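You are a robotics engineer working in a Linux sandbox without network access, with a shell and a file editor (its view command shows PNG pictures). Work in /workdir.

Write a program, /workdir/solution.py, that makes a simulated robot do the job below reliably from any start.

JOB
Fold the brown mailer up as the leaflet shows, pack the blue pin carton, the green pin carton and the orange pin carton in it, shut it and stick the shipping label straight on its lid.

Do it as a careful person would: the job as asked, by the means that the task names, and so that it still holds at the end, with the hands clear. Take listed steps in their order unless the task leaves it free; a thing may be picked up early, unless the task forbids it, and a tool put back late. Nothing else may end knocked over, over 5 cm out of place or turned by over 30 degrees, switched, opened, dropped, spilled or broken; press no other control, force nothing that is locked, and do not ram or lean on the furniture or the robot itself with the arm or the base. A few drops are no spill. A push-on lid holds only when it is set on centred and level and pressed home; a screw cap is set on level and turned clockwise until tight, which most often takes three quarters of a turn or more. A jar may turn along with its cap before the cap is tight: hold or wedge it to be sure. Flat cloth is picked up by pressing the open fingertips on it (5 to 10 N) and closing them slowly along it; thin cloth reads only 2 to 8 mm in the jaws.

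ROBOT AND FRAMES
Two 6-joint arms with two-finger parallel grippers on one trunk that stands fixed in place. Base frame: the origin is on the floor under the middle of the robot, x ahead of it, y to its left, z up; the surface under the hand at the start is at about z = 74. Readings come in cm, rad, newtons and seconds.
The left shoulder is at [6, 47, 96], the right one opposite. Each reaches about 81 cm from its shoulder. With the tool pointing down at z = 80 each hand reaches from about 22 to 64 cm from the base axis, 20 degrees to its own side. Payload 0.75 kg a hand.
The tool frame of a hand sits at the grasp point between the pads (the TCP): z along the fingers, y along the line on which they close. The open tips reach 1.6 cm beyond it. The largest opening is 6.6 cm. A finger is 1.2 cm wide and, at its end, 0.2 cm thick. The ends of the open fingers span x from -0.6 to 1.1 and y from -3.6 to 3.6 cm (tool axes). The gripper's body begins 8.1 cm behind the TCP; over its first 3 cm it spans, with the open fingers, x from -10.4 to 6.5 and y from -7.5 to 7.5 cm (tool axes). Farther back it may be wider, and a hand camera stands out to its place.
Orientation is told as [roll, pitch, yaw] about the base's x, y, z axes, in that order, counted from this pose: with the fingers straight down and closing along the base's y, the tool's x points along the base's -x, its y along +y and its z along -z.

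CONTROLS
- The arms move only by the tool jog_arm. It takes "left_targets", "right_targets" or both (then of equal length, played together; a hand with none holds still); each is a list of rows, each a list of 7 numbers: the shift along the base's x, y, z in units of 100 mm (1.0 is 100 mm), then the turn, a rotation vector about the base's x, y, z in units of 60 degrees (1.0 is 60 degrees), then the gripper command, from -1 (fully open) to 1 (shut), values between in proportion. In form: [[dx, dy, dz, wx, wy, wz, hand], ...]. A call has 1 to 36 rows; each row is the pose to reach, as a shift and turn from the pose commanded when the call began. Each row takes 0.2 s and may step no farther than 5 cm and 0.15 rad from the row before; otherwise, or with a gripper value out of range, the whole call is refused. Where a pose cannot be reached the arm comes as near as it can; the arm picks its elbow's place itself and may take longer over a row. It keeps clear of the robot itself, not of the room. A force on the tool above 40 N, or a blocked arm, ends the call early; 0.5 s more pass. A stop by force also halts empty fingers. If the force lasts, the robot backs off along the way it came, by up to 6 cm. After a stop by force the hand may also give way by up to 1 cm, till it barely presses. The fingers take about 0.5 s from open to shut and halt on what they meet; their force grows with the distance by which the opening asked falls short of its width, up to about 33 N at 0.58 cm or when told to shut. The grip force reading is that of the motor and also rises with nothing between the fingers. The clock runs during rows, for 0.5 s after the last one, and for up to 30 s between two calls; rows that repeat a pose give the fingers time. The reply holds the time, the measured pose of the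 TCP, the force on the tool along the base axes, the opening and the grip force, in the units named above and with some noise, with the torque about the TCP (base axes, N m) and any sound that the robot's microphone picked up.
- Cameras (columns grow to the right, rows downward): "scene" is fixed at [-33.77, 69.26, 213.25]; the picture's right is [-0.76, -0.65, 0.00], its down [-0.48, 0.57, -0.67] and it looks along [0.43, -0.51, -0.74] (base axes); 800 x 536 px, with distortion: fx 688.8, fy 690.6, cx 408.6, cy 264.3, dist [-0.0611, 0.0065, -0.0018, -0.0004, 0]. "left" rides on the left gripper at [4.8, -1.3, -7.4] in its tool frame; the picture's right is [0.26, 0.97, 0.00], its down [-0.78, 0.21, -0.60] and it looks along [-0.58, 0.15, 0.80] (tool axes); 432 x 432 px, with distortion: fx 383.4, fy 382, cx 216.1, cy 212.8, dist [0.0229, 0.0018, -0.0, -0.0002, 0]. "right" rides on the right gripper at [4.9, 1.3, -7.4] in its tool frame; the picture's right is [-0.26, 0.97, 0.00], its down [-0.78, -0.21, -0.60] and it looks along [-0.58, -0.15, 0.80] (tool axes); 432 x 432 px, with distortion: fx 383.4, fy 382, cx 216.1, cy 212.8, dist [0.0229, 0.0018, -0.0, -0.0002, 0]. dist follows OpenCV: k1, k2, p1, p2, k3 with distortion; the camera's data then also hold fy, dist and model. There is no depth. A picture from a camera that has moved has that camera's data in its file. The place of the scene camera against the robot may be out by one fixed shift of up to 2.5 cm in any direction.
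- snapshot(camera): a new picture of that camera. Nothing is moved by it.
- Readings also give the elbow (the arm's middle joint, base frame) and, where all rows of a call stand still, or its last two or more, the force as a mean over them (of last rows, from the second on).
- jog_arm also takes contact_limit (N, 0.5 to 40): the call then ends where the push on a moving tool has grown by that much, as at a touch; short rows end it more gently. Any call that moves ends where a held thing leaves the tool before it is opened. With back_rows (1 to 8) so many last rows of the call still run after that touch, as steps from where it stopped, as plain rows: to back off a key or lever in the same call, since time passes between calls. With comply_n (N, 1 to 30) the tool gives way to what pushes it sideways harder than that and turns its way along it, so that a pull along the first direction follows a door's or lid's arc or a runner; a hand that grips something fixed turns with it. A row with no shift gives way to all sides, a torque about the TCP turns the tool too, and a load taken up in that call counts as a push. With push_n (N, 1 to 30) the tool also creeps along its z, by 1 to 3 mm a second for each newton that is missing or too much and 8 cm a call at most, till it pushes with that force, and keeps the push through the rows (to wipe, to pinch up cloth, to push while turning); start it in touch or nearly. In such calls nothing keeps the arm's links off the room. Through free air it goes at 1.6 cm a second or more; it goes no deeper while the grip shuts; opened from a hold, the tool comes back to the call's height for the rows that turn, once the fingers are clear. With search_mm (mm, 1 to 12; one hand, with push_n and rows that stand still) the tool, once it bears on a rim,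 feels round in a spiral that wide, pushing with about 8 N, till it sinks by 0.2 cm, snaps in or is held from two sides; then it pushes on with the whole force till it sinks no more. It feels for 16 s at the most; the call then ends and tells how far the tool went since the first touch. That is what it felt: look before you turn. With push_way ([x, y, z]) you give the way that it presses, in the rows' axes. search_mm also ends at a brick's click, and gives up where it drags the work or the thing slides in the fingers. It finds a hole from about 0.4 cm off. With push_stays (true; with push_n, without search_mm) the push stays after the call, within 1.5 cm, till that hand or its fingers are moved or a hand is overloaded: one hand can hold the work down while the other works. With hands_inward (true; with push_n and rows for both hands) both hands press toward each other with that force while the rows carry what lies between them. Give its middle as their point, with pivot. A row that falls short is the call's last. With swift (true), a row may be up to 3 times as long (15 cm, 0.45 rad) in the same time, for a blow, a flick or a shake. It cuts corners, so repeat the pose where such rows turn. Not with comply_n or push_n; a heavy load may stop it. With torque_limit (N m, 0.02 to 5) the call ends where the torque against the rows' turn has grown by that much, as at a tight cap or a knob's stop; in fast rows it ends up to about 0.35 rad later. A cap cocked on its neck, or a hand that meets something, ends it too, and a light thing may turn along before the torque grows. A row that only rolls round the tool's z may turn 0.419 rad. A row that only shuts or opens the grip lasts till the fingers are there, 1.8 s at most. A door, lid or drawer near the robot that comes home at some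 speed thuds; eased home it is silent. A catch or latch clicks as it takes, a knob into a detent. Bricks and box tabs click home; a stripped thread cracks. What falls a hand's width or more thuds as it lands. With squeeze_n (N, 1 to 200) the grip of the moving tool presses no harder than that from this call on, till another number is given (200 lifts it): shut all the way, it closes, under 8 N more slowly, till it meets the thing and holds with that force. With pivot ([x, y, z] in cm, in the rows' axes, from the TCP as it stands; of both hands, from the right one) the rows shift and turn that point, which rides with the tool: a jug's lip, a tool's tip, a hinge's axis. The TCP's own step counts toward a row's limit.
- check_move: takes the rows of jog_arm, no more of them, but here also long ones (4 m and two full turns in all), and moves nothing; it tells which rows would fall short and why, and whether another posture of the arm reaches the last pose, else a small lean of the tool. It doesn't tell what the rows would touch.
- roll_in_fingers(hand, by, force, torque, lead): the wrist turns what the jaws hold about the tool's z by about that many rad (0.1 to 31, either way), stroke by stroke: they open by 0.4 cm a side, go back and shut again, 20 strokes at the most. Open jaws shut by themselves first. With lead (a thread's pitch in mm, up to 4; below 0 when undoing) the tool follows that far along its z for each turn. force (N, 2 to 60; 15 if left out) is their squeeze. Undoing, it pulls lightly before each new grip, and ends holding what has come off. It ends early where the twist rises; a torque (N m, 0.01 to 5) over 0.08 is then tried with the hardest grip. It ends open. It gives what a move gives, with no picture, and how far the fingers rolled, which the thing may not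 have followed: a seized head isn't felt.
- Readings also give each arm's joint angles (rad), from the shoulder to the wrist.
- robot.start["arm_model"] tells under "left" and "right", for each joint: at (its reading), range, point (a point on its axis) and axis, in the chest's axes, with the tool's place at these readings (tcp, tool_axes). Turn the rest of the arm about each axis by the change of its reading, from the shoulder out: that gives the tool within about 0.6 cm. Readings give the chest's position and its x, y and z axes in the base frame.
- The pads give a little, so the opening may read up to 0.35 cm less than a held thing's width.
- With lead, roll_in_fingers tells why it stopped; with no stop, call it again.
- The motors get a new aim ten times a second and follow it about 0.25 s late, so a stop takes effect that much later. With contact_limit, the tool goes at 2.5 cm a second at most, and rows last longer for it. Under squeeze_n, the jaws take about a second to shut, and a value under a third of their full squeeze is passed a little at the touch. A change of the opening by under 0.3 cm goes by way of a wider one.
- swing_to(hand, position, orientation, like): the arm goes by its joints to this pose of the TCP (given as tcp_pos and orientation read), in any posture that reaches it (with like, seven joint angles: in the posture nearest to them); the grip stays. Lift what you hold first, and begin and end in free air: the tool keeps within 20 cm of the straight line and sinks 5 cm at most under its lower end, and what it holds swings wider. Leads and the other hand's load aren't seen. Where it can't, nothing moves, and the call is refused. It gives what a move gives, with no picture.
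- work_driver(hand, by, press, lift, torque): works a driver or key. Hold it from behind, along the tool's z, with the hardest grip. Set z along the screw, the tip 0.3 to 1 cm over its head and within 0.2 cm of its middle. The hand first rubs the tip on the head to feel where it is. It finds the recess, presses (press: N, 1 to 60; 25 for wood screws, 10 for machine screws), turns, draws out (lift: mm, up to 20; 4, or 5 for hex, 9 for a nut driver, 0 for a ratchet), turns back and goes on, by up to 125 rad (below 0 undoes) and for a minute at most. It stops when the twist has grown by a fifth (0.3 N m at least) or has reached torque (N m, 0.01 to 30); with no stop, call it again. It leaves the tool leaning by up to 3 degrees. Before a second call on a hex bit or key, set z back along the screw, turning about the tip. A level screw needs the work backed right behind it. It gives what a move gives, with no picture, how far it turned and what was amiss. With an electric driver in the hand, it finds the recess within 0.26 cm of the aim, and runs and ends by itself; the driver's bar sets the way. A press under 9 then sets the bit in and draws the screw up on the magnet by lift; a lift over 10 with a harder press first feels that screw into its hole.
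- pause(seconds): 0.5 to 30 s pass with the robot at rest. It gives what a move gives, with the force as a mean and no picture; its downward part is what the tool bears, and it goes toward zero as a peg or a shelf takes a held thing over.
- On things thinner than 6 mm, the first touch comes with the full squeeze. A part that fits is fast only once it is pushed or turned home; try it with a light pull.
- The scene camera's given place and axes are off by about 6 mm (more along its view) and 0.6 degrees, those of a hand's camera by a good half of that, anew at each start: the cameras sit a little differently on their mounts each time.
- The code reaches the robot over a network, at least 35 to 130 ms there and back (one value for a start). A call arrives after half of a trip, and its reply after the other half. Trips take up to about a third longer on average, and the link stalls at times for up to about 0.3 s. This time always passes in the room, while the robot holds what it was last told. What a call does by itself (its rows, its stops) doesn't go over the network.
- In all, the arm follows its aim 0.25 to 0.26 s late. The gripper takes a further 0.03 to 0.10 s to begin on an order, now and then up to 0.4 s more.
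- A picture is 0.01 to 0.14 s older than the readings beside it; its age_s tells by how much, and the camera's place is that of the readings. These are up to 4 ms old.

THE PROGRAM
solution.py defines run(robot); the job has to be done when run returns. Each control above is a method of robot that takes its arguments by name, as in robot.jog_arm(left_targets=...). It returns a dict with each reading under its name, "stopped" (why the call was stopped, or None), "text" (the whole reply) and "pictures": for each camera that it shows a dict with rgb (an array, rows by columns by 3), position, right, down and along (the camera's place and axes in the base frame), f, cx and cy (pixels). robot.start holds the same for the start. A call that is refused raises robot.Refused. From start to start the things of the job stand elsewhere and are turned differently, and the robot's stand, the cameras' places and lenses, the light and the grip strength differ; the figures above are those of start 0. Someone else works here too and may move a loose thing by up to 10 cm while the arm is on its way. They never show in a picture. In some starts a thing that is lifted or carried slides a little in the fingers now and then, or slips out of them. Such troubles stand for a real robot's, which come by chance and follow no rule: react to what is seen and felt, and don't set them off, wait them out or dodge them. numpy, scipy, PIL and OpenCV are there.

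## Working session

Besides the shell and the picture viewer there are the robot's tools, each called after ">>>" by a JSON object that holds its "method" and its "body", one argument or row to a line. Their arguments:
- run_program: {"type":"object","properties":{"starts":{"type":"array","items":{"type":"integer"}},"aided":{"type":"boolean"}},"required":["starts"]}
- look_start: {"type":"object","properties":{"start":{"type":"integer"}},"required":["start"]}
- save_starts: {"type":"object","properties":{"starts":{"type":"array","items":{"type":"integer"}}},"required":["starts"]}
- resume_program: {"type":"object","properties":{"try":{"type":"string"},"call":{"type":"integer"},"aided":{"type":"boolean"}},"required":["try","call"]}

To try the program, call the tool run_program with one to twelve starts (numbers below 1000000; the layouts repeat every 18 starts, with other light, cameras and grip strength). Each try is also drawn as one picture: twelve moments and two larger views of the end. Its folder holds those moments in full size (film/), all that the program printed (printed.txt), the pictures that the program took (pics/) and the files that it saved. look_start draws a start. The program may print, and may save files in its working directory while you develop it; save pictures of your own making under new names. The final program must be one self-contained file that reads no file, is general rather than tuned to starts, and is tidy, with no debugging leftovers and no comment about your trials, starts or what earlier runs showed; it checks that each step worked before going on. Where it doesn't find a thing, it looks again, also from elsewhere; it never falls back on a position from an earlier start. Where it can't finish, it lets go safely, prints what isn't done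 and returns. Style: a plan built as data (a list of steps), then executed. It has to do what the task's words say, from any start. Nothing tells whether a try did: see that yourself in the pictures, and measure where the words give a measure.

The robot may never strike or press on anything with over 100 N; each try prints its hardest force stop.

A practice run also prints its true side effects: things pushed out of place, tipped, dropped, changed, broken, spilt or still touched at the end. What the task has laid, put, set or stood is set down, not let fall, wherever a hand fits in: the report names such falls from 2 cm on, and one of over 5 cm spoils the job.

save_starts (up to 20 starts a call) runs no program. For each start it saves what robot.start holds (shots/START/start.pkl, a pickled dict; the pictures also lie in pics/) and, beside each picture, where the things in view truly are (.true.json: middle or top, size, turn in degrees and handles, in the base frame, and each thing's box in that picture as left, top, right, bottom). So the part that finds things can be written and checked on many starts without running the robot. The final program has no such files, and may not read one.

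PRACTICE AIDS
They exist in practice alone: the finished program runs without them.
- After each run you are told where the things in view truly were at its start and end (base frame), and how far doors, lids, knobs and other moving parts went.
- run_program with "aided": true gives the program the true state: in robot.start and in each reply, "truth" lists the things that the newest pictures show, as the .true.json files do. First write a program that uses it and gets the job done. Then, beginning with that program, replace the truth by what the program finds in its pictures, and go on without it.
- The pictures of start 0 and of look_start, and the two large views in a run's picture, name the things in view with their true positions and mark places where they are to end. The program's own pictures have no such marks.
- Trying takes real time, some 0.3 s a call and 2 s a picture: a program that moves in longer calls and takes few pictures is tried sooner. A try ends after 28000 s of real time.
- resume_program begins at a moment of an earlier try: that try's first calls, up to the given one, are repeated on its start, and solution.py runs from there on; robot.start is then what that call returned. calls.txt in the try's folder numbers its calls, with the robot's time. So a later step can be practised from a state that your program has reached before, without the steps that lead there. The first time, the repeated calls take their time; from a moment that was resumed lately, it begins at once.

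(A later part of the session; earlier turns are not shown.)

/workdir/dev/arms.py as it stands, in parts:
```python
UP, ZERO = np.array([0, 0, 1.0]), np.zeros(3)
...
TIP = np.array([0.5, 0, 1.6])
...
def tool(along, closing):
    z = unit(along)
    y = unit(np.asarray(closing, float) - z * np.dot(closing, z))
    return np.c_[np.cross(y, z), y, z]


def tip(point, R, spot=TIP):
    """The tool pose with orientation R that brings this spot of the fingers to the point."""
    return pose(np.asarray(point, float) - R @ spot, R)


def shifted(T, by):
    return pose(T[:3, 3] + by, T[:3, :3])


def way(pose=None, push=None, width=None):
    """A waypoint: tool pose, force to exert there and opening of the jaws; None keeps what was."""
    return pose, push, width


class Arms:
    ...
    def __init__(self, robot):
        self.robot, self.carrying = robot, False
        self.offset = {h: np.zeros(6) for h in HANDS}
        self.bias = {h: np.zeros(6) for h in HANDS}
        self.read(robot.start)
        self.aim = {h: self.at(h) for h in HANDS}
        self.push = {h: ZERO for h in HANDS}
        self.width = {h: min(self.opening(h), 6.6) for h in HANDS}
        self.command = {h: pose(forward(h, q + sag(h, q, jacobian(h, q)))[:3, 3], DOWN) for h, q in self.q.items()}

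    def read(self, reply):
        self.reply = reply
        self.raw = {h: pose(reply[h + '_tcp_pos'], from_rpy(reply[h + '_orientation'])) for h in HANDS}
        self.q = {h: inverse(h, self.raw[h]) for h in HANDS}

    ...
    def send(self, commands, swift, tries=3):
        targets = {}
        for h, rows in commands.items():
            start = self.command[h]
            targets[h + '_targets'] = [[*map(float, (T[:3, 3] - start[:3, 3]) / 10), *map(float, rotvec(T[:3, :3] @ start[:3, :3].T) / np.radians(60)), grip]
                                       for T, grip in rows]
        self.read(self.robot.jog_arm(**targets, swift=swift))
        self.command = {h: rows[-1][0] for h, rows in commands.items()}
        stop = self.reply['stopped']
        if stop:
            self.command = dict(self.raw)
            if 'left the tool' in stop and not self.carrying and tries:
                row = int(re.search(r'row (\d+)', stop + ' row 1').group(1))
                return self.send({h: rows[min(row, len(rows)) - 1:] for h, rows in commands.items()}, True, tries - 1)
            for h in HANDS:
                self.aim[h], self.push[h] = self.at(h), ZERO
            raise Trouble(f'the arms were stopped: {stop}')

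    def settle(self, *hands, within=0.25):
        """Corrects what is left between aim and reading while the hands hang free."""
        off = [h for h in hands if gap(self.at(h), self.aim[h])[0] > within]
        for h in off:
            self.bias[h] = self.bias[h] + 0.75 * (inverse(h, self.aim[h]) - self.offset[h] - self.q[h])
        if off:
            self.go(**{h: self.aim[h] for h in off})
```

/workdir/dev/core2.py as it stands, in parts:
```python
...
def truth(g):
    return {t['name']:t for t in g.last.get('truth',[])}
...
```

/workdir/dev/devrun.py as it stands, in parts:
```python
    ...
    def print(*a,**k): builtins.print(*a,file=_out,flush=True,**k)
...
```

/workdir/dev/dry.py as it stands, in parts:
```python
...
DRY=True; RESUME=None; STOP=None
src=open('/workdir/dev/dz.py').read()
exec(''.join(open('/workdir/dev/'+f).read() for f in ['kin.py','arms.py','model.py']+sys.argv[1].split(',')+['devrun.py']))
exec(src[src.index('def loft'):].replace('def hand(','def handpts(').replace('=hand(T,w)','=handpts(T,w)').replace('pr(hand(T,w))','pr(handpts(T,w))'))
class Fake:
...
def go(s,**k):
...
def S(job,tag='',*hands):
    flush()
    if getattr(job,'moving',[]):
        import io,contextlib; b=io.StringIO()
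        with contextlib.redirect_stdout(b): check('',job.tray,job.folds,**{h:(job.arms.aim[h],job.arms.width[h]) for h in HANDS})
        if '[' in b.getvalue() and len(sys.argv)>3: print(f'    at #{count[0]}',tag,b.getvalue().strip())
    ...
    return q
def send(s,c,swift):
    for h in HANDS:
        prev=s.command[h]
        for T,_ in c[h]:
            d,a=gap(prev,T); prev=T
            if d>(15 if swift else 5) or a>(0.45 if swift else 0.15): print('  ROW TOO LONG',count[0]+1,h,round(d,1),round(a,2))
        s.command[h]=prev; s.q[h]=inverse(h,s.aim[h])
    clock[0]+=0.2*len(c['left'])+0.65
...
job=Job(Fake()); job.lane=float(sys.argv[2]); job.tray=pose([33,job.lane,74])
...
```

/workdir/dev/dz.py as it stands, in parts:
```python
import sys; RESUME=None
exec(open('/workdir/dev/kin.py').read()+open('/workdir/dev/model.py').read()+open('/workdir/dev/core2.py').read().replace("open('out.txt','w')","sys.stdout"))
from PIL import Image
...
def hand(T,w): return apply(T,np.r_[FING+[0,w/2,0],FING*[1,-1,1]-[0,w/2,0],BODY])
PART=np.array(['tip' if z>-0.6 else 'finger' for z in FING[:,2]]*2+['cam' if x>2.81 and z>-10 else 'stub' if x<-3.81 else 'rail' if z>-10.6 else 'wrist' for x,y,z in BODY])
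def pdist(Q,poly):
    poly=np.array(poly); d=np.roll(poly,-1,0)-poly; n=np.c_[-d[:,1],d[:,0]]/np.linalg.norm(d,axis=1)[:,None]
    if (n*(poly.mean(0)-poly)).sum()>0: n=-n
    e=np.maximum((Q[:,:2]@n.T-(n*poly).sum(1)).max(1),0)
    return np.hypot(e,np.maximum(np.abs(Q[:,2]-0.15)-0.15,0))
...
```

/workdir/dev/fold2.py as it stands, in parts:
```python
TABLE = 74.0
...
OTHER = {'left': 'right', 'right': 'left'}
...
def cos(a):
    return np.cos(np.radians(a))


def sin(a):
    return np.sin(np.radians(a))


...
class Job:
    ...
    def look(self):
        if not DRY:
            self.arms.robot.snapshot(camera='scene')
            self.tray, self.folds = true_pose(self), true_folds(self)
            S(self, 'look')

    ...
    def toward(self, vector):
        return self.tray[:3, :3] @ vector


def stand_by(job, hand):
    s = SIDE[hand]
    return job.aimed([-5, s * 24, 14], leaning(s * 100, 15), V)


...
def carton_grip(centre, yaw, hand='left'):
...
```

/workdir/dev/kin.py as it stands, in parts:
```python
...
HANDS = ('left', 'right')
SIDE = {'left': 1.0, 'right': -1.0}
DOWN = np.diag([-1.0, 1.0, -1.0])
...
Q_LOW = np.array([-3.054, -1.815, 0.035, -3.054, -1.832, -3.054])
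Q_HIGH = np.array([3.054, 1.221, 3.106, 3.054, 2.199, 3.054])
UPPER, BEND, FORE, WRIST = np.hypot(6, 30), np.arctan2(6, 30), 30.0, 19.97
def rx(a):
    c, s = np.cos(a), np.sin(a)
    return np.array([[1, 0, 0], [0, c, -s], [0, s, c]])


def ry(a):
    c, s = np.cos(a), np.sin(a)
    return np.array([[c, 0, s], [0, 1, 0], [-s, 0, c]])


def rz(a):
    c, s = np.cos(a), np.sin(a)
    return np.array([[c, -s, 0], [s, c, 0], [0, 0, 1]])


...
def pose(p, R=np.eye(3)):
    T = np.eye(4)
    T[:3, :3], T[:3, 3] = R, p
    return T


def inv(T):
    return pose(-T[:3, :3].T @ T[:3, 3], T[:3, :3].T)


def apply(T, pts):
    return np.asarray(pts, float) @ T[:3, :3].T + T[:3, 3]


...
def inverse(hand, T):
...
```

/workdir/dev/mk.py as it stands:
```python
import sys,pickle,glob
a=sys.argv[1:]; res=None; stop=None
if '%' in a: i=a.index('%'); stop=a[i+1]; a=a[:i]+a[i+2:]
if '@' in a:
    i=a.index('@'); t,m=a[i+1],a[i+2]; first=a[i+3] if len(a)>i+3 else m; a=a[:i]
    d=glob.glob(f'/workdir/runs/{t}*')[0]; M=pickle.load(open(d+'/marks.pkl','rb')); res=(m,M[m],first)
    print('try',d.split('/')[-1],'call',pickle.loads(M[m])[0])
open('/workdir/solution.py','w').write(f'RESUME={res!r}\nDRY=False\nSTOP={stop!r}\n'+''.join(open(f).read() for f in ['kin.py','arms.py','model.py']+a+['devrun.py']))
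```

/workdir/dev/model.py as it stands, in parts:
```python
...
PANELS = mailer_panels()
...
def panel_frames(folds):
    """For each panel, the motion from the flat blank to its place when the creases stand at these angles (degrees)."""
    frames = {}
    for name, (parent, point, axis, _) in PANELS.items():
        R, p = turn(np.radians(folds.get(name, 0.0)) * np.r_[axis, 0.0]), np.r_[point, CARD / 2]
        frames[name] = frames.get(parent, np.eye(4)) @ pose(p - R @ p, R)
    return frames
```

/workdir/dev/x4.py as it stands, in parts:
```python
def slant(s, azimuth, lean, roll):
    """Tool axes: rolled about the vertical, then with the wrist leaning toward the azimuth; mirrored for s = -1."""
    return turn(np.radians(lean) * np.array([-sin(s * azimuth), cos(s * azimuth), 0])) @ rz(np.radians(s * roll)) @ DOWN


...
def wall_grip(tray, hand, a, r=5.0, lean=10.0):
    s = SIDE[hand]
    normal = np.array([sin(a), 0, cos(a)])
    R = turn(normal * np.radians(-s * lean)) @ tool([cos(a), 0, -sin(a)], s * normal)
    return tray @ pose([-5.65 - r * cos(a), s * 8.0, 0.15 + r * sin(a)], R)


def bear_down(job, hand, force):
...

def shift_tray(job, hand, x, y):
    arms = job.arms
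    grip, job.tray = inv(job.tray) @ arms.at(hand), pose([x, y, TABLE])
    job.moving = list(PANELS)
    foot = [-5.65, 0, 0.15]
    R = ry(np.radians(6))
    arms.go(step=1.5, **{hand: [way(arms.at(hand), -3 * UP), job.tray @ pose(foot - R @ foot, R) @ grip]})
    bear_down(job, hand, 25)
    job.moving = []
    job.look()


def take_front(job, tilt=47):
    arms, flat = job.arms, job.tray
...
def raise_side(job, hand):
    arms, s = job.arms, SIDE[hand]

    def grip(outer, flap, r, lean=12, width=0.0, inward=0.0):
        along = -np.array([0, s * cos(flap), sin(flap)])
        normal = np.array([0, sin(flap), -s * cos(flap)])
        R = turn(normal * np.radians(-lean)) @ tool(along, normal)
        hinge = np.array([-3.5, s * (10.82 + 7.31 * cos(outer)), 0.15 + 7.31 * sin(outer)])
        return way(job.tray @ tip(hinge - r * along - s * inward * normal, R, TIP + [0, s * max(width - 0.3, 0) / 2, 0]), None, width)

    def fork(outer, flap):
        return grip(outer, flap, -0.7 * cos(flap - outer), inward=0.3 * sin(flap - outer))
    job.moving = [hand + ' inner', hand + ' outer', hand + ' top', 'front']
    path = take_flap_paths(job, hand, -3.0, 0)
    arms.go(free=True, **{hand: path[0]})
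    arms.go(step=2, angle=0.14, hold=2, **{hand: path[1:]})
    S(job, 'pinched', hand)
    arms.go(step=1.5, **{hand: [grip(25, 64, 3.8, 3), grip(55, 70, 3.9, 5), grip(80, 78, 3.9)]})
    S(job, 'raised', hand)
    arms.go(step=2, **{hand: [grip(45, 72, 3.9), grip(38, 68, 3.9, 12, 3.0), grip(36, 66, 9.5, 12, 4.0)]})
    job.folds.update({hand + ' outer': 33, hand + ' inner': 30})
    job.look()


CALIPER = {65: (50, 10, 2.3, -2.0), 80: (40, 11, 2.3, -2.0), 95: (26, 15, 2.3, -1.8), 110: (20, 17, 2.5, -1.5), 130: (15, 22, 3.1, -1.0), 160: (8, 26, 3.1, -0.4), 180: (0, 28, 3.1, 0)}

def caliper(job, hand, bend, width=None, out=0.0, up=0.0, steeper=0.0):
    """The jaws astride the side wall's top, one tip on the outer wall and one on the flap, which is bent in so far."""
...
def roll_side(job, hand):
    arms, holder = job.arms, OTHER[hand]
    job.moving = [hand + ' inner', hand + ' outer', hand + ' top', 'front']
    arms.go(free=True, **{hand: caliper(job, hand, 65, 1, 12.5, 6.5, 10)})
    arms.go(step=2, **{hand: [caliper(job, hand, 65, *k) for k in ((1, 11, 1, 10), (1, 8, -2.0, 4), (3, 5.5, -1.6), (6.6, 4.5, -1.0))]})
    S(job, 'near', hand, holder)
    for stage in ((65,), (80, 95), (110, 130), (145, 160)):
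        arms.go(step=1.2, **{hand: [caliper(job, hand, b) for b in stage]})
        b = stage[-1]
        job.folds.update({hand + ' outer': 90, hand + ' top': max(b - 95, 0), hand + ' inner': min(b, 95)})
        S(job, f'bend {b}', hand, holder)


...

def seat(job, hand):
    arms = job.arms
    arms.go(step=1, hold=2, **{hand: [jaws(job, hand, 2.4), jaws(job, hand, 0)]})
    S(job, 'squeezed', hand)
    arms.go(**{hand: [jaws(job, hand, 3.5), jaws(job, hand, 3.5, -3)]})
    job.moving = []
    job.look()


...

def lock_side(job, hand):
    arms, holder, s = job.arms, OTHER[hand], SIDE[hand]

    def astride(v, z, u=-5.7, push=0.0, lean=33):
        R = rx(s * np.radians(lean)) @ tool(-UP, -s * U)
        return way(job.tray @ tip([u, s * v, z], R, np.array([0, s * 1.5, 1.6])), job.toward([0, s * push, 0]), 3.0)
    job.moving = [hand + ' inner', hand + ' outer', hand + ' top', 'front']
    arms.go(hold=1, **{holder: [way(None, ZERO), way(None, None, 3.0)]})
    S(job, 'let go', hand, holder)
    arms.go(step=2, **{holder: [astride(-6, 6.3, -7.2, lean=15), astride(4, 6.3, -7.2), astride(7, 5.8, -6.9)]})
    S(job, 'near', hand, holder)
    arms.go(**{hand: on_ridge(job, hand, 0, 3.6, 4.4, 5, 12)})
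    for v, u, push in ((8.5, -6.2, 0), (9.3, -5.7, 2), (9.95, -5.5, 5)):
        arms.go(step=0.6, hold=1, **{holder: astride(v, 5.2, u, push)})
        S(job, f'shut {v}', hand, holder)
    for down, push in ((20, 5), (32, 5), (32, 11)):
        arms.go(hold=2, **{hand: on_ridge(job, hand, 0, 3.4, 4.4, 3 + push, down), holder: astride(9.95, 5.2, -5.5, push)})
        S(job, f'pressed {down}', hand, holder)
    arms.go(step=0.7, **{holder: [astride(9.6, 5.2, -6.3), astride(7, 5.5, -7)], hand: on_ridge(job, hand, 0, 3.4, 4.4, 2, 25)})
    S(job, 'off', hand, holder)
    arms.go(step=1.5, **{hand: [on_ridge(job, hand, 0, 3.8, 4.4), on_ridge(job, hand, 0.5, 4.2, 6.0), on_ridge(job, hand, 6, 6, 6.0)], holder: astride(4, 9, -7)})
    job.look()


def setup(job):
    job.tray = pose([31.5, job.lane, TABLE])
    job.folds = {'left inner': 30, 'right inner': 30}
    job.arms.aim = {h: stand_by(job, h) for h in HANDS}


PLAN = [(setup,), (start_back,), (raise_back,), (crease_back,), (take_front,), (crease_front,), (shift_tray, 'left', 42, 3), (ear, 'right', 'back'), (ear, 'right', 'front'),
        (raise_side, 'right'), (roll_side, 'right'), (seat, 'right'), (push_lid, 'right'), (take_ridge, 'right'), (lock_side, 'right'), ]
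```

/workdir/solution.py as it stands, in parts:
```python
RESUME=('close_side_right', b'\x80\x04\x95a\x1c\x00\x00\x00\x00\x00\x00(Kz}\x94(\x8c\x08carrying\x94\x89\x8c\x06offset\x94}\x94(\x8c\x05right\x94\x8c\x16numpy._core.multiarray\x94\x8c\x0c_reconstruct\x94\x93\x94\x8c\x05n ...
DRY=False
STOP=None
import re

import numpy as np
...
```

```bash
cd /workdir/dev; sed -n '/^def loft/,$p' dz.py; cat kin.py | head -90
```

```text
def loft(secs,n=7):
    P=[]
    for (z0,*a),(z1,*b) in zip(secs,secs[1:]):
        for t in np.linspace(0,1,int(abs(z1-z0)/0.5)+2):
            x0,x1,y0,y1=np.array(a)+t*(np.array(b)-a); z=z0+t*(z1-z0)
            xs=np.linspace(x0,x1,int((x1-x0)/0.6)+2); ys=np.linspace(y0,y1,int((y1-y0)/0.6)+2)
            P+=[(x,y,z) for x in xs for y in ys if t in(0,1) or x in(x0,x1) or y in(y0,y1)]
    return np.array(P)
FING=loft([(1.6,0,1.05,0,0.2),(-0.5,-0.9,1.4,0.1,1.1),(-3.8,-2.4,2.0,0.35,2.5),(-5.3,-2.9,2.9,0.45,2.6),(-7,-2,2,0.6,2.6)])
BODY=np.r_[loft([(-7,-2,2,-7.5,7.5),(-10.5,-2.8,2.8,-7.5,7.5)]),loft([(-7.2,2.8,6.6,-2.5,2.5),(-9.7,2.8,6.6,-2.5,2.5)]),loft([(-10.5,-3.8,2.8,-1.8,1.8),(-13.6,-3.8,2.5,-1.8,1.8),(-14,-3.6,3.6,-3.7,3.7),(-23,-3.6,3.6,-3.7,3.7)]),loft([(-9.6,-10.4,-3.8,-2.2,2.2),(-14.3,-10.4,-3.8,-2.2,2.2)])]
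def hand(T,w): return apply(T,np.r_[FING+[0,w/2,0],FING*[1,-1,1]-[0,w/2,0],BODY])
PART=np.array(['tip' if z>-0.6 else 'finger' for z in FING[:,2]]*2+['cam' if x>2.81 and z>-10 else 'stub' if x<-3.81 else 'rail' if z>-10.6 else 'wrist' for x,y,z in BODY])
def pdist(Q,poly):
    poly=np.array(poly); d=np.roll(poly,-1,0)-poly; n=np.c_[-d[:,1],d[:,0]]/np.linalg.norm(d,axis=1)[:,None]
    if (n*(poly.mean(0)-poly)).sum()>0: n=-n
    e=np.maximum((Q[:,:2]@n.T-(n*poly).sum(1)).max(1),0)
    return np.hypot(e,np.maximum(np.abs(Q[:,2]-0.15)-0.15,0))
def check(tag,B,folds,lim=0.7,**hands):
    from scipy.spatial import cKDTree
    F=panel_frames(folds); out=[]; PP=[]
    for h,T in hands.items():
        T,w=T if isinstance(T,tuple) else (T,0)
        q=inverse(h,T); d=np.linalg.norm(T[:3,3]-T[:3,2]*WRIST-[6,47*SIDE[h],96])
        o=f'{h[0]} d={d:.0f}'
        if q is None: o+=' UNREACH'
        else:
            o+=f' q3={np.degrees(q[3]):.0f} q4={np.degrees(q[4]):.0f} q5={np.degrees(q[5]):.0f}'
            if (q<Q_LOW+0.05).any() or (q>Q_HIGH-0.05).any(): o+=' LIMIT'
        P=hand(T,w); PP.append(P); m=PART!='tip'
        def rep(n,D):
            i=np.argmin(np.where(m,D,99)); return f' [{n}:{PART[i]} {D[i]:.1f}]' if D[i]<lim else ''
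        o+=rep('table',P[:,2]-74)+rep('plate',np.hypot(np.maximum(P[:,0]-19,0),np.maximum(P[:,2]-83,0))-0.5)
        for n,M in F.items(): o+=rep(n,pdist(apply(inv(B@M),P),PANELS[n][3]))
        out.append(o)
    if len(PP)==2: out.append(f'gap {cKDTree(PP[0]).query(PP[1])[0].min():.1f}')
    print(tag,' | '.join(out))
def draw(B,folds,**hands):
    F=panel_frames(folds); ims=[]
    for az,el in ((180,89),(180,0),(-90,0),(215,30)):
        R=(rz(np.radians(az))@ry(-np.radians(el))); V=np.array([R[:,1],-R[:,2],R[:,0]]); im=np.full((400,450,3),255,np.uint8)
        pr=lambda P:((P-B[:3,3]-[0,0,7])@V.T*[8,8,1]+[225,220,0])
        for h,T in hands.items():
            T,w=T if isinstance(T,tuple) else (T,0)
            for x,y,z in pr(hand(T,w)): cv2.circle(im,(int(x),int(y)),1,(90,90,255) if h=='left' else (60,160,60),-1)
        for n,M in F.items(): cv2.polylines(im,[pr(apply(B@M,np.c_[PANELS[n][3],[0.15]*len(PANELS[n][3])]))[:,:2].astype(np.int32)],True,(170,80,0),1,cv2.LINE_AA)
        ims.append(im)
    return np.hstack(ims)
def save(ims): Image.fromarray(np.vstack(ims)).save('/workdir/pics/a.png')
import re

import numpy as np
import cv2
from scipy.spatial.transform import Rotation as Rot

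HANDS = ('left', 'right')
SIDE = {'left': 1.0, 'right': -1.0}
DOWN = np.diag([-1.0, 1.0, -1.0])
LINK_TO_TOOL = np.array([[0.0, 0, 1], [0, 1, 0], [-1, 0, 0]])
Q_LOW = np.array([-3.054, -1.815, 0.035, -3.054, -1.832, -3.054])
Q_HIGH = np.array([3.054, 1.221, 3.106, 3.054, 2.199, 3.054])
UPPER, BEND, FORE, WRIST = np.hypot(6, 30), np.arctan2(6, 30), 30.0, 19.97


def rx(a):
    c, s = np.cos(a), np.sin(a)
    return np.array([[1, 0, 0], [0, c, -s], [0, s, c]])


def ry(a):
    c, s = np.cos(a), np.sin(a)
    return np.array([[c, 0, s], [0, 1, 0], [-s, 0, c]])


def rz(a):
    c, s = np.cos(a), np.sin(a)
    return np.array([[c, -s, 0], [s, c, 0], [0, 0, 1]])


def turn(w):
    return cv2.Rodrigues(np.asarray(w, float))[0]


def rotvec(R):
    return Rot.from_matrix(R).as_rotvec()


def unit(v):
    v = np.asarray(v, float)
    return v / np.linalg.norm(v)


def pose(p, R=np.eye(3)):
    T = np.eye(4)
    T[:3, :3], T[:3, 3] = R, p
    return T


def inv(T):
    return pose(-T[:3, :3].T @ T[:3, 3], T[:3, :3].T)


def apply(T, pts):
    return np.asarray(pts, float) @ T[:3, :3].T + T[:3, 3]


def from_rpy(o):
    return rz(o[2]) @ ry(o[1]) @ rx(o[0]) @ DOWN


def forward(hand, q, links=False):
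    s = -SIDE[hand]
    shoulder = np.array([6.0, -47.0 * s, 96.0])
    A = rz(s * q[0])
    elbow = shoulder + A @ ry(q[1] + BEND) @ [0, 0, UPPER]
    B = A @ ry(q[1] + q[2] - np.pi / 2)
    wrist = elbow + B[:, 0] * FORE
    R = B @ rx(s * q[3]) @ ry(q[4]) @ rx(s * q[5]) @ LINK_TO_TOOL
    T = pose(wrist + R[:, 2] * WRIST, R)
    return (T, shoulder, elbow, wrist) if links else T


def inverse(hand, T):
    s = -SIDE[hand]
    d = T[:3, 3] - T[:3, 2] * WRIST - [6.0, -47.0 * s, 96.0]
    az, r, n = np.arctan2(d[1], d[0]), np.hypot(d[0], d[1]), np.linalg.norm(d)
    c = (UPPER ** 2 + n * n - FORE ** 2) / (2 * UPPER * n)
    if abs(c) > 1:
        return None
    up = np.arctan2(r, d[2]) - np.arccos(c)
    fore = np.arctan2(UPPER * np.cos(up) - d[2], r - UPPER * np.sin(up))
    W = (rz(az) @ ry(fore)).T @ T[:3, :3] @ LINK_TO_TOOL.T
    return np.array([s * az, up - BEND, fore + np.pi / 2 - up + BEND,
                     s * np.arctan2(W[1, 0], -W[2, 0]), np.arccos(np.clip(W[0, 0], -1, 1)),
                     s * np.arctan2(W[0, 1], W[0, 2])])
```

```bash
cd /workdir/dev; cp x4_old.py x4.py; python3 - <<'E'
s=open('arms.py').read()
s=s.replace("self.robot, self.carrying = robot, False","self.robot, self.carrying, self.options = robot, False, {}")
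s=s.replace("self.read(self.robot.jog_arm(**targets, swift=swift))","self.read(self.robot.jog_arm(**targets, swift=swift, **self.options))\n        self.options = {}")
open('arms.py','w').write(s)
s=open('x4.py').read()
def cut(s,a,b,new):
    i=s.index(a); j=s.index(b) if b else len(s); return s[:i]+new+s[j:]
s=s.replace("R = ry(np.radians(6))","R = ry(np.radians(2))")
s=cut(s,"    arms.go(step=1.5, **{hand: [grip(25, 64, 3.8, 3)","CALIPER =",'''    arms.go(step=1.5, **{hand: [grip(25, 64, 3.8, 3), grip(55, 70, 3.9, 5), grip(88, 82, 3.9)]})
    S(job, 'raised', hand)
    arms.go(step=2, **{hand: [grip(56, 76, 3.9), grip(50, 74, 3.9, 12, 3.0), grip(48, 72, 9.5, 12, 4.0)]})
    job.folds.update({hand + ' outer': 48, hand + ' inner': 30})
    job.look()


''')
s=s.replace("caliper(job, hand, 65, *k) for k in ((1, 11, 1, 10), (1, 8, -2.0, 4), (3, 5.5, -1.6), (6.6, 4.5, -1.0))","caliper(job, hand, 65, *k) for k in ((1, 11, 1, 10), (1, 8, -2.0, 4), (3, 5.5, -1.6), (6.6, 3.5, -1.0))")
s=cut(s,"def seat(job, hand)",None,'''def lock_side(job, hand):
    arms, s = job.arms, SIDE[hand]

    def jaws(lean, depth, down=0.0, width=0.0):
        R = rx(-s * np.radians(lean)) @ ry(-np.radians(25)) @ DOWN
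        apart = max(width, 0.9 * cos(lean) + 0.6 * depth * sin(lean))
        return way(job.tray @ tip([0.0, s * 10.9, 7.6 - depth], R, TIP + [0, s * apart / 2, 0]), job.toward([0, -s * 0.15 * lean, -down]), width)
    arms.options = {'squeeze_n': 24}
    arms.go(step=1, hold=3, **{hand: [jaws(12, 2.8, 0, 2.0), jaws(12, 2.8, 8)]})
    S(job, 'shut', hand)
    for stage in (((12, 2.9, 24), (8, 3.1, 29)), ((4, 3.5, 30), (0, 3.9, 31)), ((-5, 4.4, 31),)):
        arms.go(step=0.2, angle=0.04, hold=1, **{hand: [jaws(*k) for k in stage]})
        S(job, f'drag {stage[-1]}', hand)
        if 'click' in arms.reply.get('text', ''):
            break
    arms.options = {'squeeze_n': 200}
    arms.go(**{hand: [jaws(0, 4.0), jaws(0, 4.0, 0, 3.0), jaws(0, 4.0, 0, 3.0), jaws(0, -3, 0, 3.0)]})
    job.folds.update({hand + ' top': 80, hand + ' inner': 100})
    job.moving = []
    job.look()


def change_hands(job, hand):
    arms, other = job.arms, OTHER[hand]
    job.moving = ['front']
    arms.go(**{other: way(None, -4 * UP)})
    shift_tray(job, other, 41, 0, 4)
    job.moving = ['front']
    grip = wall_grip(job.tray, hand, 89, 5.0, 16) @ pose([0, 0, 0])
    grip = shifted(grip, job.toward([0, -SIDE[hand] * 1.0, 0]))
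    arms.go(free=True, **{hand: way(shifted(grip, 6 * UP), ZERO, 3.5)})
    arms.go(step=2, hold=2, **{hand: [grip, way(None, None, 0.0)]})
    S(job, 'both', hand, other)
    arms.go(**{other: [way(None, ZERO, 3.5), way(), shifted(arms.aim[other], job.toward([0, -SIDE[hand] * 3, 7]))]})
    bear_down(job, hand, 25)
    job.moving = []
    job.look()


def release(job, hand):
    arms = job.arms
    job.moving = ['front']
    arms.go(**{hand: [way(None, ZERO), way(None, None, 3.5), way(), shifted(arms.aim[hand], 7 * UP)]})
    arms.go(free=True, **{h: stand_by(job, h) for h in HANDS})
    job.moving = []
    job.look()


def pack(job, colour, level):
    arms = job.arms
    job.look()
    t = {'centre': [34, 48, 74.8], 'yaw': 90} if DRY else arms.robot.truth[colour + ' pin carton']
    c = np.array(t['centre'])
    grip = carton_grip(c, t['yaw'])
    long = np.array([cos(t['yaw']), sin(t['yaw']), 0])
    grip = tip([c[0], c[1], TABLE + 0.5], tool(-UP - 0.25 * np.sign(long[1]) * long, U), np.array([0.3, 0, 1.6]))
    arms.go(free=True, left=way(shifted(grip, 5 * UP), ZERO, 5.5))
    arms.go(step=2, left=[grip, way(None, None, 0.0)], hold=3)
    S(job, 'held', 'left')
    held = inv(pose(c, rz(np.radians(t['yaw'] % 180)))) @ grip

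    def spot(u, v, z):
        return job.tray @ pose([u, v, z], ry(-np.radians(3)) @ rz(np.pi / 2)) @ held
    rest = 1.15 + 1.6 * level
    arms.go(left=[way(shifted(grip, 9.5 * UP), 3 * UP), spot(-4, 22, 10.3), spot(-3, 0, 10.3), spot(-1.2, 0, 9.8)])
    arms.settle('left')
    S(job, 'over', 'left')
    arms.go(step=1.5, left=[spot(-1.1, 0, rest + 0.5), way(spot(-1.1, 0, rest), -2 * UP)])
    S(job, 'down', 'left')
    arms.go(step=2, left=[way(None, ZERO, 3.9), way(), spot(-1.2, 0, 9), spot(-4, 6, 11)])
    job.look()
    if not DRY:
        print([(n, apply(inv(job.tray), k['centre']).round(1), k['yaw'], k['tilt']) for n, k in arms.robot.truth.items() if n.endswith('carton')])


def on_panel(job, name, **folds):
    return job.tray @ panel_frames({**job.folds, **{k.replace('_', ' '): v for k, v in folds.items()}})[name]


def fold_tuck(job, hand):
    arms, s = job.arms, SIDE[hand]

    def grip(a, back=0.0):
        R = tool([-cos(55), -s * sin(55), 0], [0, 0, -s])
        return on_panel(job, 'tuck', tuck=a) @ pose(np.array([28.0, s * 6.5, 0.15]) - back * R[:, 2], R)
    job.moving = ['tuck']
    arms.go(free=True, **{hand: way(grip(0, 7), ZERO, 5.0)})
    arms.go(step=2, hold=2, **{hand: [grip(0), way(None, None, 1.5), way(None, None, 0.0)]})
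    S(job, 'pinched', hand)
    for stage in ((20, 40), (60, 80, 100, 120)):
        arms.go(step=1.5, **{hand: [grip(a) for a in stage]})
        S(job, f'tuck {stage[-1]}', hand)
    arms.go(step=2, **{hand: [grip(95), grip(72), way(None, None, 4.0), way(), grip(68, 7)]})
    job.folds['tuck'] = 66
    job.moving = []
    job.look()


def start_wings(job):
    arms = job.arms

    def grip(hand, a, back=0.0):
        s = SIDE[hand]
        R = tool([-sin(35), -s * cos(35), 0], [0, 0, -s])
        return on_panel(job, hand + ' wing', **{hand + '_wing': a}) @ pose(np.array([19.8, s * 14.2, 0.15]) - back * R[:, 2], R)
    job.moving = [h + ' wing' for h in HANDS]
    arms.go(free=True, **{h: way(grip(h, 0, 7), ZERO, 5.0) for h in HANDS})
    arms.go(step=2, hold=2, **{h: [grip(h, 0), way(None, None, 1.5), way(None, None, 0.0)] for h in HANDS})
    S(job, 'pinched', *HANDS)
    arms.go(step=1.5, **{h: [grip(h, a) for a in (20, 40, 60)] for h in HANDS})
    S(job, 'wings', *HANDS)
    arms.go(step=2, **{h: [grip(h, 35), way(None, None, 4.5), way(), grip(h, 30, 6)] for h in HANDS})
    job.folds.update({h + ' wing': 28 for h in HANDS})
    job.look()


def guide_wings(job):
    arms = job.arms

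    def corner(hand, a, lid=0.0, off=0.15, width=4.6):
        s = SIDE[hand]
        R = tool([-sin(40), -s * 0.8 * cos(40), 0.6 * cos(40)], [0, -s * 0.6 * s, -0.8 * s])
        point = [21.0, s * (9.7 + 3.0 * cos(a) + off * sin(a)), 0.15 + 3.0 * sin(a) - off * cos(a)]
        return way(on_panel(job, 'lid', lid=lid) @ tip(point, R, TIP - [0, s * width / 2, 0]), ZERO, width)
    job.moving = ['lid']
    arms.go(free=True, **{h: corner(h, 0, 0, 6, 5.4) for h in HANDS})
    arms.go(step=1.5, **{h: [corner(h, 25, 0, 1.5, 5.4)] + [corner(h, a, 0, width=5.4) for a in (45, 75, 108)] for h in HANDS})
    job.folds.update({h + ' wing': 105 for h in HANDS})
    S(job, 'in', *HANDS)
    for stage in ((3, 15, 25), (38, 52)):
        arms.go(step=1.2, **{h: [corner(h, 108, b, width=4.1) for b in stage] for h in HANDS})
        job.folds['lid'] = stage[-1]
        S(job, f'lid {stage[-1]}', *HANDS)
    arms.go(step=1.5, **{h: [corner(h, 100, 36, 0.5, 5.0), corner(h, 90, 30, 3, 6.6)] for h in HANDS})
    job.folds['lid'] = 27
    job.folds.update({h + ' wing': 88 for h in HANDS})
    job.look()


def shut_lid(job):
    arms = job.arms

    def on_lid(lid, off=0.0, force=0.0):
        R = slant(-1, 95, 32, -90)
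        return way(tip(apply(on_panel(job, 'lid', lid=lid), [22.0, -4.0, -off]), job.tray[:3, :3] @ R), -force * UP, 0.0)

    def on_tuck(lid, a, r=4.3, off=0.0):
        R = slant(1, 140, 52, 0)
        return way(tip(apply(on_panel(job, 'tuck', lid=lid, tuck=a), [23.88 + r, 3.5, -off]), job.tray[:3, :3] @ R), ZERO, 0.0)
    job.moving = ['lid']
    now = job.folds['lid']
    arms.go(free=True, right=on_lid(now - 10, 4), left=on_tuck(now, 45, off=6))
    arms.go(step=1.5, right=[on_lid(now - 5, 1), on_lid(45)], left=[way(), on_tuck(45, 60, off=1.5)])
    job.folds['lid'] = 45
    S(job, 'ready', *HANDS)
    arms.go(step=1.2, right=[on_lid(45), on_lid(50)], left=[on_tuck(45, 85), on_tuck(50, 115)])
    job.folds.update(lid=50, tuck=115)
    S(job, 'tuck bent', *HANDS)
    arms.go(step=1, right=[on_lid(60), on_lid(70)], left=[on_tuck(60, 115), on_tuck(70, 108, 2.0)])
    job.folds.update(lid=70, tuck=105)
    S(job, 'tuck in', *HANDS)
    arms.go(step=1.5, right=[way(), on_lid(80)], left=[on_tuck(70, 100, 1.5, 3), shifted(on_tuck(70, 100, 1.5, 3)[0], [0, 6, 4])])
    S(job, 'lower', 'right')
    arms.go(step=0.6, hold=2, right=on_lid(92, force=14))
    job.folds.update(lid=90, tuck=90)
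    S(job, 'shut', 'right')
    arms.go(step=1, right=[on_lid(90), on_lid(90, 7)])
    job.look()


def setup(job):
    job.tray = pose([31.5, job.lane, TABLE])
    job.folds = {'left inner': 30, 'right inner': 30}
    job.arms.aim = {h: stand_by(job, h) for h in HANDS}


def side(hand):
    return [(ear, hand, 'back'), (ear, hand, 'front'), (raise_side, hand), (push_lid, hand), (roll_side, hand), (lock_side, hand)]


PLAN = [(setup,), (start_back,), (raise_back,), (crease_back,), (take_front,), (shift_tray, 'left', 42, 3), *side('right'), (change_hands, 'right'), (shift_tray, 'right', 42, -2), *side('left'),
        (shift_tray, 'right', 40, 6), (release, 'right'), (pack, 'orange', 0), (pack, 'blue', 1), (pack, 'green', 2), (fold_tuck, 'left'), (start_wings,), (guide_wings,), (shut_lid,)]
''')
s=s.replace("def shift_tray(job, hand, x, y):","def shift_tray(job, hand, x, y, force=25):").replace("    bear_down(job, hand, 25)\n    job.moving = []\n    job.look()\n\n\ndef take_front","    if force > 10:\n        bear_down(job, hand, force)\n    job.moving = []\n    job.look()\n\n\ndef take_front")
s=s.replace("    foot = [-5.65, 0, 0.15]\n    R = ry(np.radians(2))","    foot = [-5.65, 0, 0.15]\n    R = ry(np.radians(0 if DRY else np.clip(87.5 - job.folds['front'], -6, 6)))")
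s=s.replace("(shift_tray, 'right', 40, 6)","(shift_tray, 'right', 38, 3, 0)")
open('x4.py','w').write(s)
E
sed -i 's/def send(s,c,swift):/def send(s,c,swift,tries=0):/' dry.py; python3 dry.py fold2.py,x1.py,x4.py 3 | sed -n '/raise_side/,$p'
```

```text
== raise_side ('right',) 89 # 41
  #43 line 717 raise_side n=9: [r feeder 0.3 rail@2]
== push_lid ('right',) 99 # 45
== roll_side ('right',) 106 # 47
  #53 line 746 roll_side n=2: [r right front ear 0.6 finger@1]
== lock_side ('right',) 116 # 53
  #54 line 760 lock_side n=6: [r right front ear 0.2 finger@2]
  #55 line 763 lock_side n=6: [r right front ear 0.0 finger@4]
  #56 line 763 lock_side n=7: [r right front ear 0.0 finger@0]
  #57 line 763 lock_side n=4: [r right front ear 0.0 finger@0] [hands 1.8 stub-rail@2] [r right back ear 0.4 finger@2]
  #58 line 768 lock_side n=10: [r right front ear 0.0 finger@0] [r right back ear 0.5 finger@0] [hands 1.3 stub-rail@8]
== change_hands ('right',) 126 # 58
  #59 line 777 change_hands n=4: [hands 1.7 stub-rail@0]
  #60 line 626 shift_tray n=4: [hands 0.1 stub-rail@2]
  #61 line 782 change_hands n=7: [r tuck 0.0 stub@0] [hands 0.1 stub-rail@0]
  #62 line 783 change_hands n=6: [hands 0.2 stub-stub@2] [r right top 0.4 finger@3] [r right inner 0.3 finger@3]
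  #63 line 785 change_hands n=5: [hands 0.2 stub-stub@0]
  #64 line 613 bear_down n=2: [r right front ear 0.6 finger@1] [r right top 0.2 finger@1] [r right inner 0.2 finger@1] [r right outer 0.7 finger@1]
== shift_tray ('right', 42, -2) 137 # 65
== ear ('left', 'back') 141 # 68
  #69 line 677 ear n=17: [l tuck 0.7 stub@3] [l left wing 0.1 finger@10]
  #72 line 681 ear n=2: [l left inner 0.7 finger@0] [l left wing 0.3 cam@1]
  #73 line 681 ear n=9: [l left wing 0.0 cam@0] [l left inner 0.0 stub@5]
  #74 line 681 ear n=10: [l left wing 0.0 cam@3] [l back 0.3 finger@9] [l lid 0.4 rail@9]
  #75 line 685 ear n=14: [l left wing 0.0 cam@2] [l left inner 0.7 stub@11]
== ear ('left', 'front') 160 # 76
  #81 line 681 ear n=6: [l left inner 0.7 rail@0]
  #82 line 681 ear n=6: [l left back ear 0.7 finger@3] [l front 0.0 finger@4]
  #83 line 685 ear n=6: [l front 0.0 finger@0] [l left back ear 0.7 finger@1]
== raise_side ('left',) 173 # 84
== push_lid ('left',) 183 # 88
== roll_side ('left',) 191 # 90
  #96 line 746 roll_side n=2: [l left front ear 0.6 finger@1]
== lock_side ('left',) 201 # 96
  #97 line 760 lock_side n=6: [l left front ear 0.2 finger@2]
  #98 line 763 lock_side n=6: [l left front ear 0.0 finger@4]
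  #99 line 763 lock_side n=7: [l left front ear 0.0 finger@0]
  #100 line 763 lock_side n=4: [l left front ear 0.0 finger@0] [l left back ear 0.4 finger@2]
  #101 line 768 lock_side n=10: [l left front ear 0.0 finger@0] [l left back ear 0.5 finger@0] [hands 1.5 rail-stub@8]
== shift_tray ('right', 38, 3, 0) 210 # 101
  #102 line 626 shift_tray n=9: [hands 0.1 rail-stub@5]
== release ('right',) 213 # 102
  #103 line 794 release n=5: [r right front ear 0.3 finger@0] [r right outer 0.4 finger@0] [r right top 0.0 finger@0] [r right inner 0.0 finger@0] [hands 0.4 wrist-stub@4]
  #104 line 795 release n=7: [l tuck 0.0 stub@0]
== pack ('orange', 0) 217 # 104
  #107 line 816 pack n=18: [l lid 0.2 rail@17] [l tuck 0.3 rail@17]
  #108 line 819 pack n=7: [l lid 0.0 rail@3] [l tuck 0.3 rail@0]
  #109 line 821 pack n=10: [l front 0.0 finger@0] [l lid 0.0 rail@0] [l tuck 0.3 rail@5]
== pack ('blue', 1) 230 # 109
  #112 line 816 pack n=18: [l lid 0.2 rail@17] [l tuck 0.3 rail@17]
  #113 line 819 pack n=6: [l lid 0.0 rail@3] [l tuck 0.3 rail@0]
  #114 line 821 pack n=10: [l front 0.0 finger@0] [l lid 0.0 rail@0] [l tuck 0.3 rail@5]
== pack ('green', 2) 243 # 114
  #117 line 816 pack n=18: [l lid 0.2 rail@17] [l tuck 0.3 rail@17]
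  #118 line 819 pack n=5: [l lid 0.0 rail@3] [l tuck 0.3 rail@0]
  #119 line 821 pack n=9: [l front 0.4 finger@0] [l lid 0.0 rail@0] [l tuck 0.3 rail@4]
== fold_tuck ('left',) 255 # 119
  #122 line 842 fold_tuck n=6: [l lim 0.0 [ 0.63  0.23  2.04  1.89  0.49 -2.95]@5]
  #123 line 842 fold_tuck n=12: [l lim 0.0 [0.71 0.74 2.14 2.85 1.6  1.24]@11] [l left outer 0.1 rail@11] [l left top 0.2 rail@11]
  #124 line 844 fold_tuck n=14: [l lim 0.0 [0.74 0.36 2.25 2.84 0.91 1.93]@6] [l left outer 0.4 rail@0] [l left top 0.3 rail@0]
== start_wings () 267 # 124
  #127 line 861 start_wings n=9: [r sing 0.2 @6] [l sing 0.3 @6] [l lim 0.0 [ 0.71  0.22  2.26  2.95  0.28 -2.96]@6] [r lim 0.0 [ 0.84  0.32  2.1  -2.89  0.21  2.97]@6]
  #128 line 863 start_wings n=10: [l sing 0.3 @1] [r sing 0.2 @1] [l lim 0.0 [ 0.72  0.22  2.26  3.02  0.27 -3.02]@1] [r lim 0.0 [ 0.78  0.32  2.1   2.81  0.22 -2.84]@2]
== guide_wings () 280 # 128Traceback (most recent call last):
  File "/workdir/dev/dry.py", line 70, in <module>
    print('==',p[0].__name__,p[1:],round(clock[0]),'#',count[0]); p[0](job,*p[1:])
                                                                  ~~~~^^^^^^^^^^^^
  File "<string>", line 1171, in guide_wings
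  File "/workdir/dev/dry.py", line 17, in go
    before=dict(job.folds); _go(s,**k); count[0]+=1
                            ~~~^^^^^^^
  File "<string>", line 197, in go
  File "<string>", line 214, in track
  File "/workdir/dev/dry.py", line 56, in joints
    if q is None: raise Trouble(f'{h} {T[:3,3]} unreachable')
                  ^^^^^^^^^^^^^^^^^^^^^^^^^^^^^^^^^^^^^^^^^^^
Trouble: right [52.93 -8.8  90.6 ] unreachable
```

```bash
cd /workdir/dev; python3 - <<'E'
s=open('x4.py').read()
def cut(s,a,b,new):
    i=s.index(a); j=s.index(b) if b else len(s); return s[:i]+new+s[j:]
s=cut(s,"def change_hands","def pack(",'''def take_wall(job, hand):
    arms = job.arms
    job.moving = ['front']
    grip = shifted(wall_grip(job.tray, hand, job.folds['front'] + 2, 5.0, 14), job.toward([0, -SIDE[hand] * 2.0, 0]))
    arms.go(free=True, **{hand: [way(shifted(grip, job.toward([-2, SIDE[hand] * 4, 7])), ZERO, 3.5), shifted(grip, 5.5 * UP)]})
    arms.go(step=2, hold=2, **{hand: [grip, way(None, None, 0.0)]})
    S(job, 'held', hand)
    job.moving = []
    job.look()


def release(job, hand):
    arms = job.arms
    job.moving = ['front']
    arms.go(**{hand: [way(None, ZERO), way(None, None, 3.0), way(), arms.aim[hand] @ pose([0, 0, -7])]})
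    arms.go(free=True, **{hand: aside(job, hand)})
    job.moving = []
    job.look()


def aside(job, hand):
    return pose([30, SIDE[hand] * 25, 93], slant(SIDE[hand], 110, 10, 0))


''')
s=s.replace("    job.folds.update({hand + ' top': 80, hand + ' inner': 100})\n","    job.folds.update({hand + ' top': 80, hand + ' inner': 100})\n    arms.go(free=True, **{hand: aside(job, hand)})\n")
s=s.replace("(change_hands, 'right'), ","(shift_tray, 'left', 38, 0, 0), (release, 'left'), (take_wall, 'right'), ")
open('x4.py','w').write(s)
E
python3 dry.py fold2.py,x1.py,x4.py 3 2>&1| sed -n '/lock_side/,/fold_tuck/p' | grep -v "ear n=\|lock_side n\|pack n"; python3 mk.py fold2.py x1.py x4.py % fold_tuck_left @ 033 ear_right_back shift_tray_left_42_3
```

```text
== lock_side ('right',) 116 # 53
== shift_tray ('left', 38, 0, 0) 128 # 59
== release ('left',) 130 # 60
== take_wall ('right',) 134 # 62
== shift_tray ('right', 42, -2) 138 # 64
== ear ('left', 'back') 142 # 67
== ear ('left', 'front') 159 # 75
== raise_side ('left',) 173 # 83
== push_lid ('left',) 182 # 87
== roll_side ('left',) 190 # 89
  #95 line 746 roll_side n=2: [l left front ear 0.6 finger@1]
== lock_side ('left',) 200 # 95
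== shift_tray ('right', 38, 3, 0) 211 # 101
== release ('right',) 214 # 102
== pack ('orange', 0) 217 # 104
== pack ('blue', 1) 230 # 109
== pack ('green', 2) 243 # 114
== fold_tuck ('left',) 256 # 119
try 033_start7 call 63
```

```bash
cd /workdir/dev; cat > srch.py <<'E'
import sys, itertools
from scipy.spatial import cKDTree
from PIL import Image
DRY=True; RESUME=None; STOP=None
src=open('/workdir/dev/dz.py').read()
exec(''.join(open('/workdir/dev/'+f).read() for f in ['kin.py','arms.py','model.py','fold2.py','x4.py']))
exec(src[src.index('def loft'):].replace('def hand(','def handpts(').replace('=hand(T,w)','=handpts(T,w)').replace('pr(hand(T,w))','pr(handpts(T,w))'))
SHUT={'front':86,'back':88,**{h+k:v for h in HANDS for k,v in((' outer',90),(' top',80),(' inner',100),(' front ear',90),(' back ear',90))}}
def margins(hand,states,skip=(),geo=True):
    """states: (tray,folds,T,w); margins scaled so that 1 is comfortable"""
    M={}; last=None
    def put(k,v): M[k]=min(M.get(k,9),v)
    for B,f,T,w in states:
        q=inverse(hand,T)
        if q is None: return {'reach':-9}
        put('far',(59.5-np.linalg.norm(T[:3,3]-T[:3,2]*WRIST-[6,47*SIDE[hand],96]))/3)
        put('sing',(q[4]-0.2)/0.35); put('lim',min((q-Q_LOW).min() if False else 9,(Q_HIGH-q).min(),(q-Q_LOW)[[1,2,3,5]].min())/0.35)
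        if last is not None and abs(q-last).max()>1.5: put('jump',-1)
        last=q
    if min(M.values())<0.2 or not geo: return M
    for B,f,T,w in states:
        P=handpts(T,w); m=PART!='tip'; P=P[m]
        put('table',(P[:,2].min()-74)/1.5); put('plate',(np.hypot(np.maximum(P[:,0]-19,0),np.maximum(P[:,2]-83,0)).min())/2)
        for n,F in panel_frames(f).items():
            if n not in skip: put(n,pdist(apply(inv(B@F),P),PANELS[n][3]).min()/1.2)
    return M
def best(gen,n=6):
    R=[]
    for key,M in gen: R.append((min(M.values()),key,{k:round(v,2) for k,v in M.items() if v<1.0}))
    R.sort(key=lambda r:-r[0])
    for r in R[:n]: print(round(r[0],2),r[1],r[2],flush=True)
E
cat > s2.py <<'E'
exec(open('srch.py').read())
def tuck():
    for x,y,lam,fl in itertools.product((32,36,40),(-4,2,8),(0,15,30,45,60,75,90),(1,-1)):
        B=pose([x,y,74]); st=[]
        for a in (0,30,60,90,115):
            f={**SHUT,'tuck':a}; R=tool([-cos(lam),-sin(lam),0],[0,0,fl])
            st.append((B,f,B@panel_frames(f)['tuck']@pose([28,8.0 if lam>50 else 6,0.15],R),0.3))
        yield (x,y,lam,fl),margins('left',st,('tuck',))
print('tuck'); best(tuck())
def wing():
    for x,e,fl in itertools.product((30,33,36,39),(0,15,30,45,60,75),(1,-1)):
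        B=pose([x,0,74]); st=[]
        for a in (0,20,40,60):
            f={**SHUT,'tuck':62,'left wing':a}; R=tool([-sin(e),-cos(e),0],[0,0,fl])
            st.append((B,f,B@panel_frames(f)['left wing']@pose([19.8,14.4,0.15],R),0.3))
        yield (x,e,fl),margins('left',st,('left wing',))
print('wing'); best(wing())
def vee():
    for x,e,dg,fl in itertools.product((30,33,36,39),(0,15,30,45,60),(15,25,37,50),(1,-1)):
        B=pose([x,0,74]); st=[]
        for a,lid,w in ((28,0,5.4),(70,0,5.4),(108,0,5.4),(108,25,4.1),(108,52,4.1)):
            f={**SHUT,'tuck':62,'left wing':a,'lid':lid}
            R=tool([-sin(e),-cos(dg)*cos(e),sin(dg)*cos(e)],[0,fl*sin(dg),fl*cos(dg)])
            p=[21,9.7+3*cos(a)+0.15*sin(a),0.15+3*sin(a)-0.15*cos(a)]
            st.append((B,f,B@panel_frames(f)['lid']@tip(p,R,TIP+[0,fl*w/2,0]),w))
        yield (x,e,dg,fl),margins('left',st,('left wing','lid'))
print('vee'); best(vee(),10)
E
nohup python3 s2.py > s2.out 2>&1 &
```

```text
(no output)
```

>>> {"method": "resume_program", "body": {
  "try": "033_start7",
  "call": 63,
  "aided": true
}}

```text
start 7: the program ran to its end; ended at 237 s after 71 calls; force stops 0; side effects: mailer front is still touched; mailer right inner is still touched; picture: runs/053_start7/film.png
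truly, at the start (base frame, cm): brown mailer middle [34.5, -1.0, 74.1], turned -88.0 degrees; blue pin carton middle [51.0, 28.6, 74.8], turned -180.0 degrees; brown mailer inside top [34.9, -1.0, 74.3], turned -88.0 degrees; green pin carton middle [52.8, 21.8, 74.8], turned -9.0 degrees; orange pin carton middle [55.2, 35.8, 74.8], turned -17.0 degrees; shipping label middle [43.1, -52.7, 81.5], turned -108.0 degrees; brown mailer right outer wall middle [35.1, -15.5, 74.1], turned to -0.0 degrees (shut 90.0, open 0.0); brown mailer left inner wall middle [33.7, 21.4, 74.1], turned to 0.0 degrees (shut 90.0, open 0.0); brown mailer right front ear middle [25.8, -14.4, 74.1], turned to -0.0 degrees (shut 90.0, open 0.0); brown mailer left wall top middle [33.8, 17.5, 74.1], turned to 0.0 degrees (shut 90.0, open 0.0); brown mailer right wall top middle [35.2, -19.5, 74.1], turned to 0.0 degrees (shut 90.0, open 0.0); brown mailer front wall middle [25.2, -1.4, 74.1], turned to -0.0 degrees (shut 90.0, open 0.0); brown mailer right back ear middle [44.2, -13.7, 74.1], turned to 0.0 degrees (shut 90.0, open 0.0); brown mailer left outer wall middle [34.0, 13.5, 74.1], turned to -0.0 degrees (shut 90.0, open 0.0); brown mailer back wall middle [43.8, -0.7, 74.1], turned to -0.0 degrees (shut 90.0, open 0.0); brown mailer left back ear middle [43.2, 12.3, 74.1], turned to 0.0 degrees (shut 90.0, open 0.0)
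truly, at the end (base frame, cm): brown mailer middle [36.2, -0.1, 76.4], turned -68.0 degrees; blue pin carton middle [34.3, 48.1, 74.8], turned -90.0 degrees; brown mailer inside top [36.4, 0.1, 76.7], turned -68.0 degrees; green pin carton middle [26.4, 47.9, 74.8], turned 90.0 degrees; orange pin carton middle [42.4, 48.6, 74.8], turned -91.0 degrees; shipping label middle [43.1, -52.7, 81.5], turned -108.0 degrees; brown mailer right front ear middle [32.3, -13.8, 76.5], turned to 69.3 degrees (shut 90.0, open 0.0); brown mailer left inner wall middle [26.3, 16.7, 83.3], turned to 29.9 degrees (shut 90.0, open 0.0); brown mailer left wall top middle [28.3, 15.4, 80.2], turned to 1.0 degrees (shut 90.0, open 0.0); brown mailer front wall middle [28.0, -3.3, 74.1], turned to 24.1 degrees (shut 90.0, open 0.0); brown mailer right outer wall middle [39.9, -12.7, 79.1], turned to 52.2 degrees (shut 90.0, open 0.0); brown mailer left lid wing middle [31.0, 11.2, 90.0], turned to 4.3 degrees (shut 90.0, open 0.0); brown mailer right inner wall middle [37.7, -12.4, 83.5], turned to 73.8 degrees (shut 90.0, open 0.0); brown mailer left outer wall middle [30.3, 12.6, 78.2], turned to 32.4 degrees (shut 90.0, open 0.0); brown mailer left front ear middle [23.3, 8.9, 74.2], turned to 0.3 degrees (shut 90.0, open 0.0); brown mailer left back ear middle [36.9, 13.1, 82.8], turned to -55.6 degrees (shut 90.0, open 0.0)
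truly, parts that move: brown mailer right outer wall turns from 90 (shut) to 0 (open) degrees: -0 at the start, -5 to 90.4 on the way, 52.2 at the end; brown mailer left inner wall turns from 90 (shut) to 0 (open) degrees: 0 at the start, -0.1 to 65.4 on the way, 29.9 at the end; brown mailer right front ear turns from 90 (shut) to 0 (open) degrees: -0 at the start, -0 to 159.1 on the way, 69.3 at the end; brown mailer left wall top turns from 90 (shut) to 0 (open) degrees: 0 at the start, -1.8 to 11.4 on the way, 1 at the end; brown mailer right wall top turns from 90 (shut) to 0 (open) degrees: 0 at the start, -3.5 to 61.2 on the way, 32.5 at the end; brown mailer front wall turns from 90 (shut) to 0 (open) degrees: -0 at the start, -0 to 98.8 on the way, 24.1 at the end; brown mailer right back ear turns from 90 (shut) to 0 (open) degrees: 0 at the start, -58.6 to 147.8 on the way, 88.1 at the end; brown mailer left outer wall turns from 90 (shut) to 0 (open) degrees: -0 at the start, -3.6 to 74 on the way, 32.4 at the end
```

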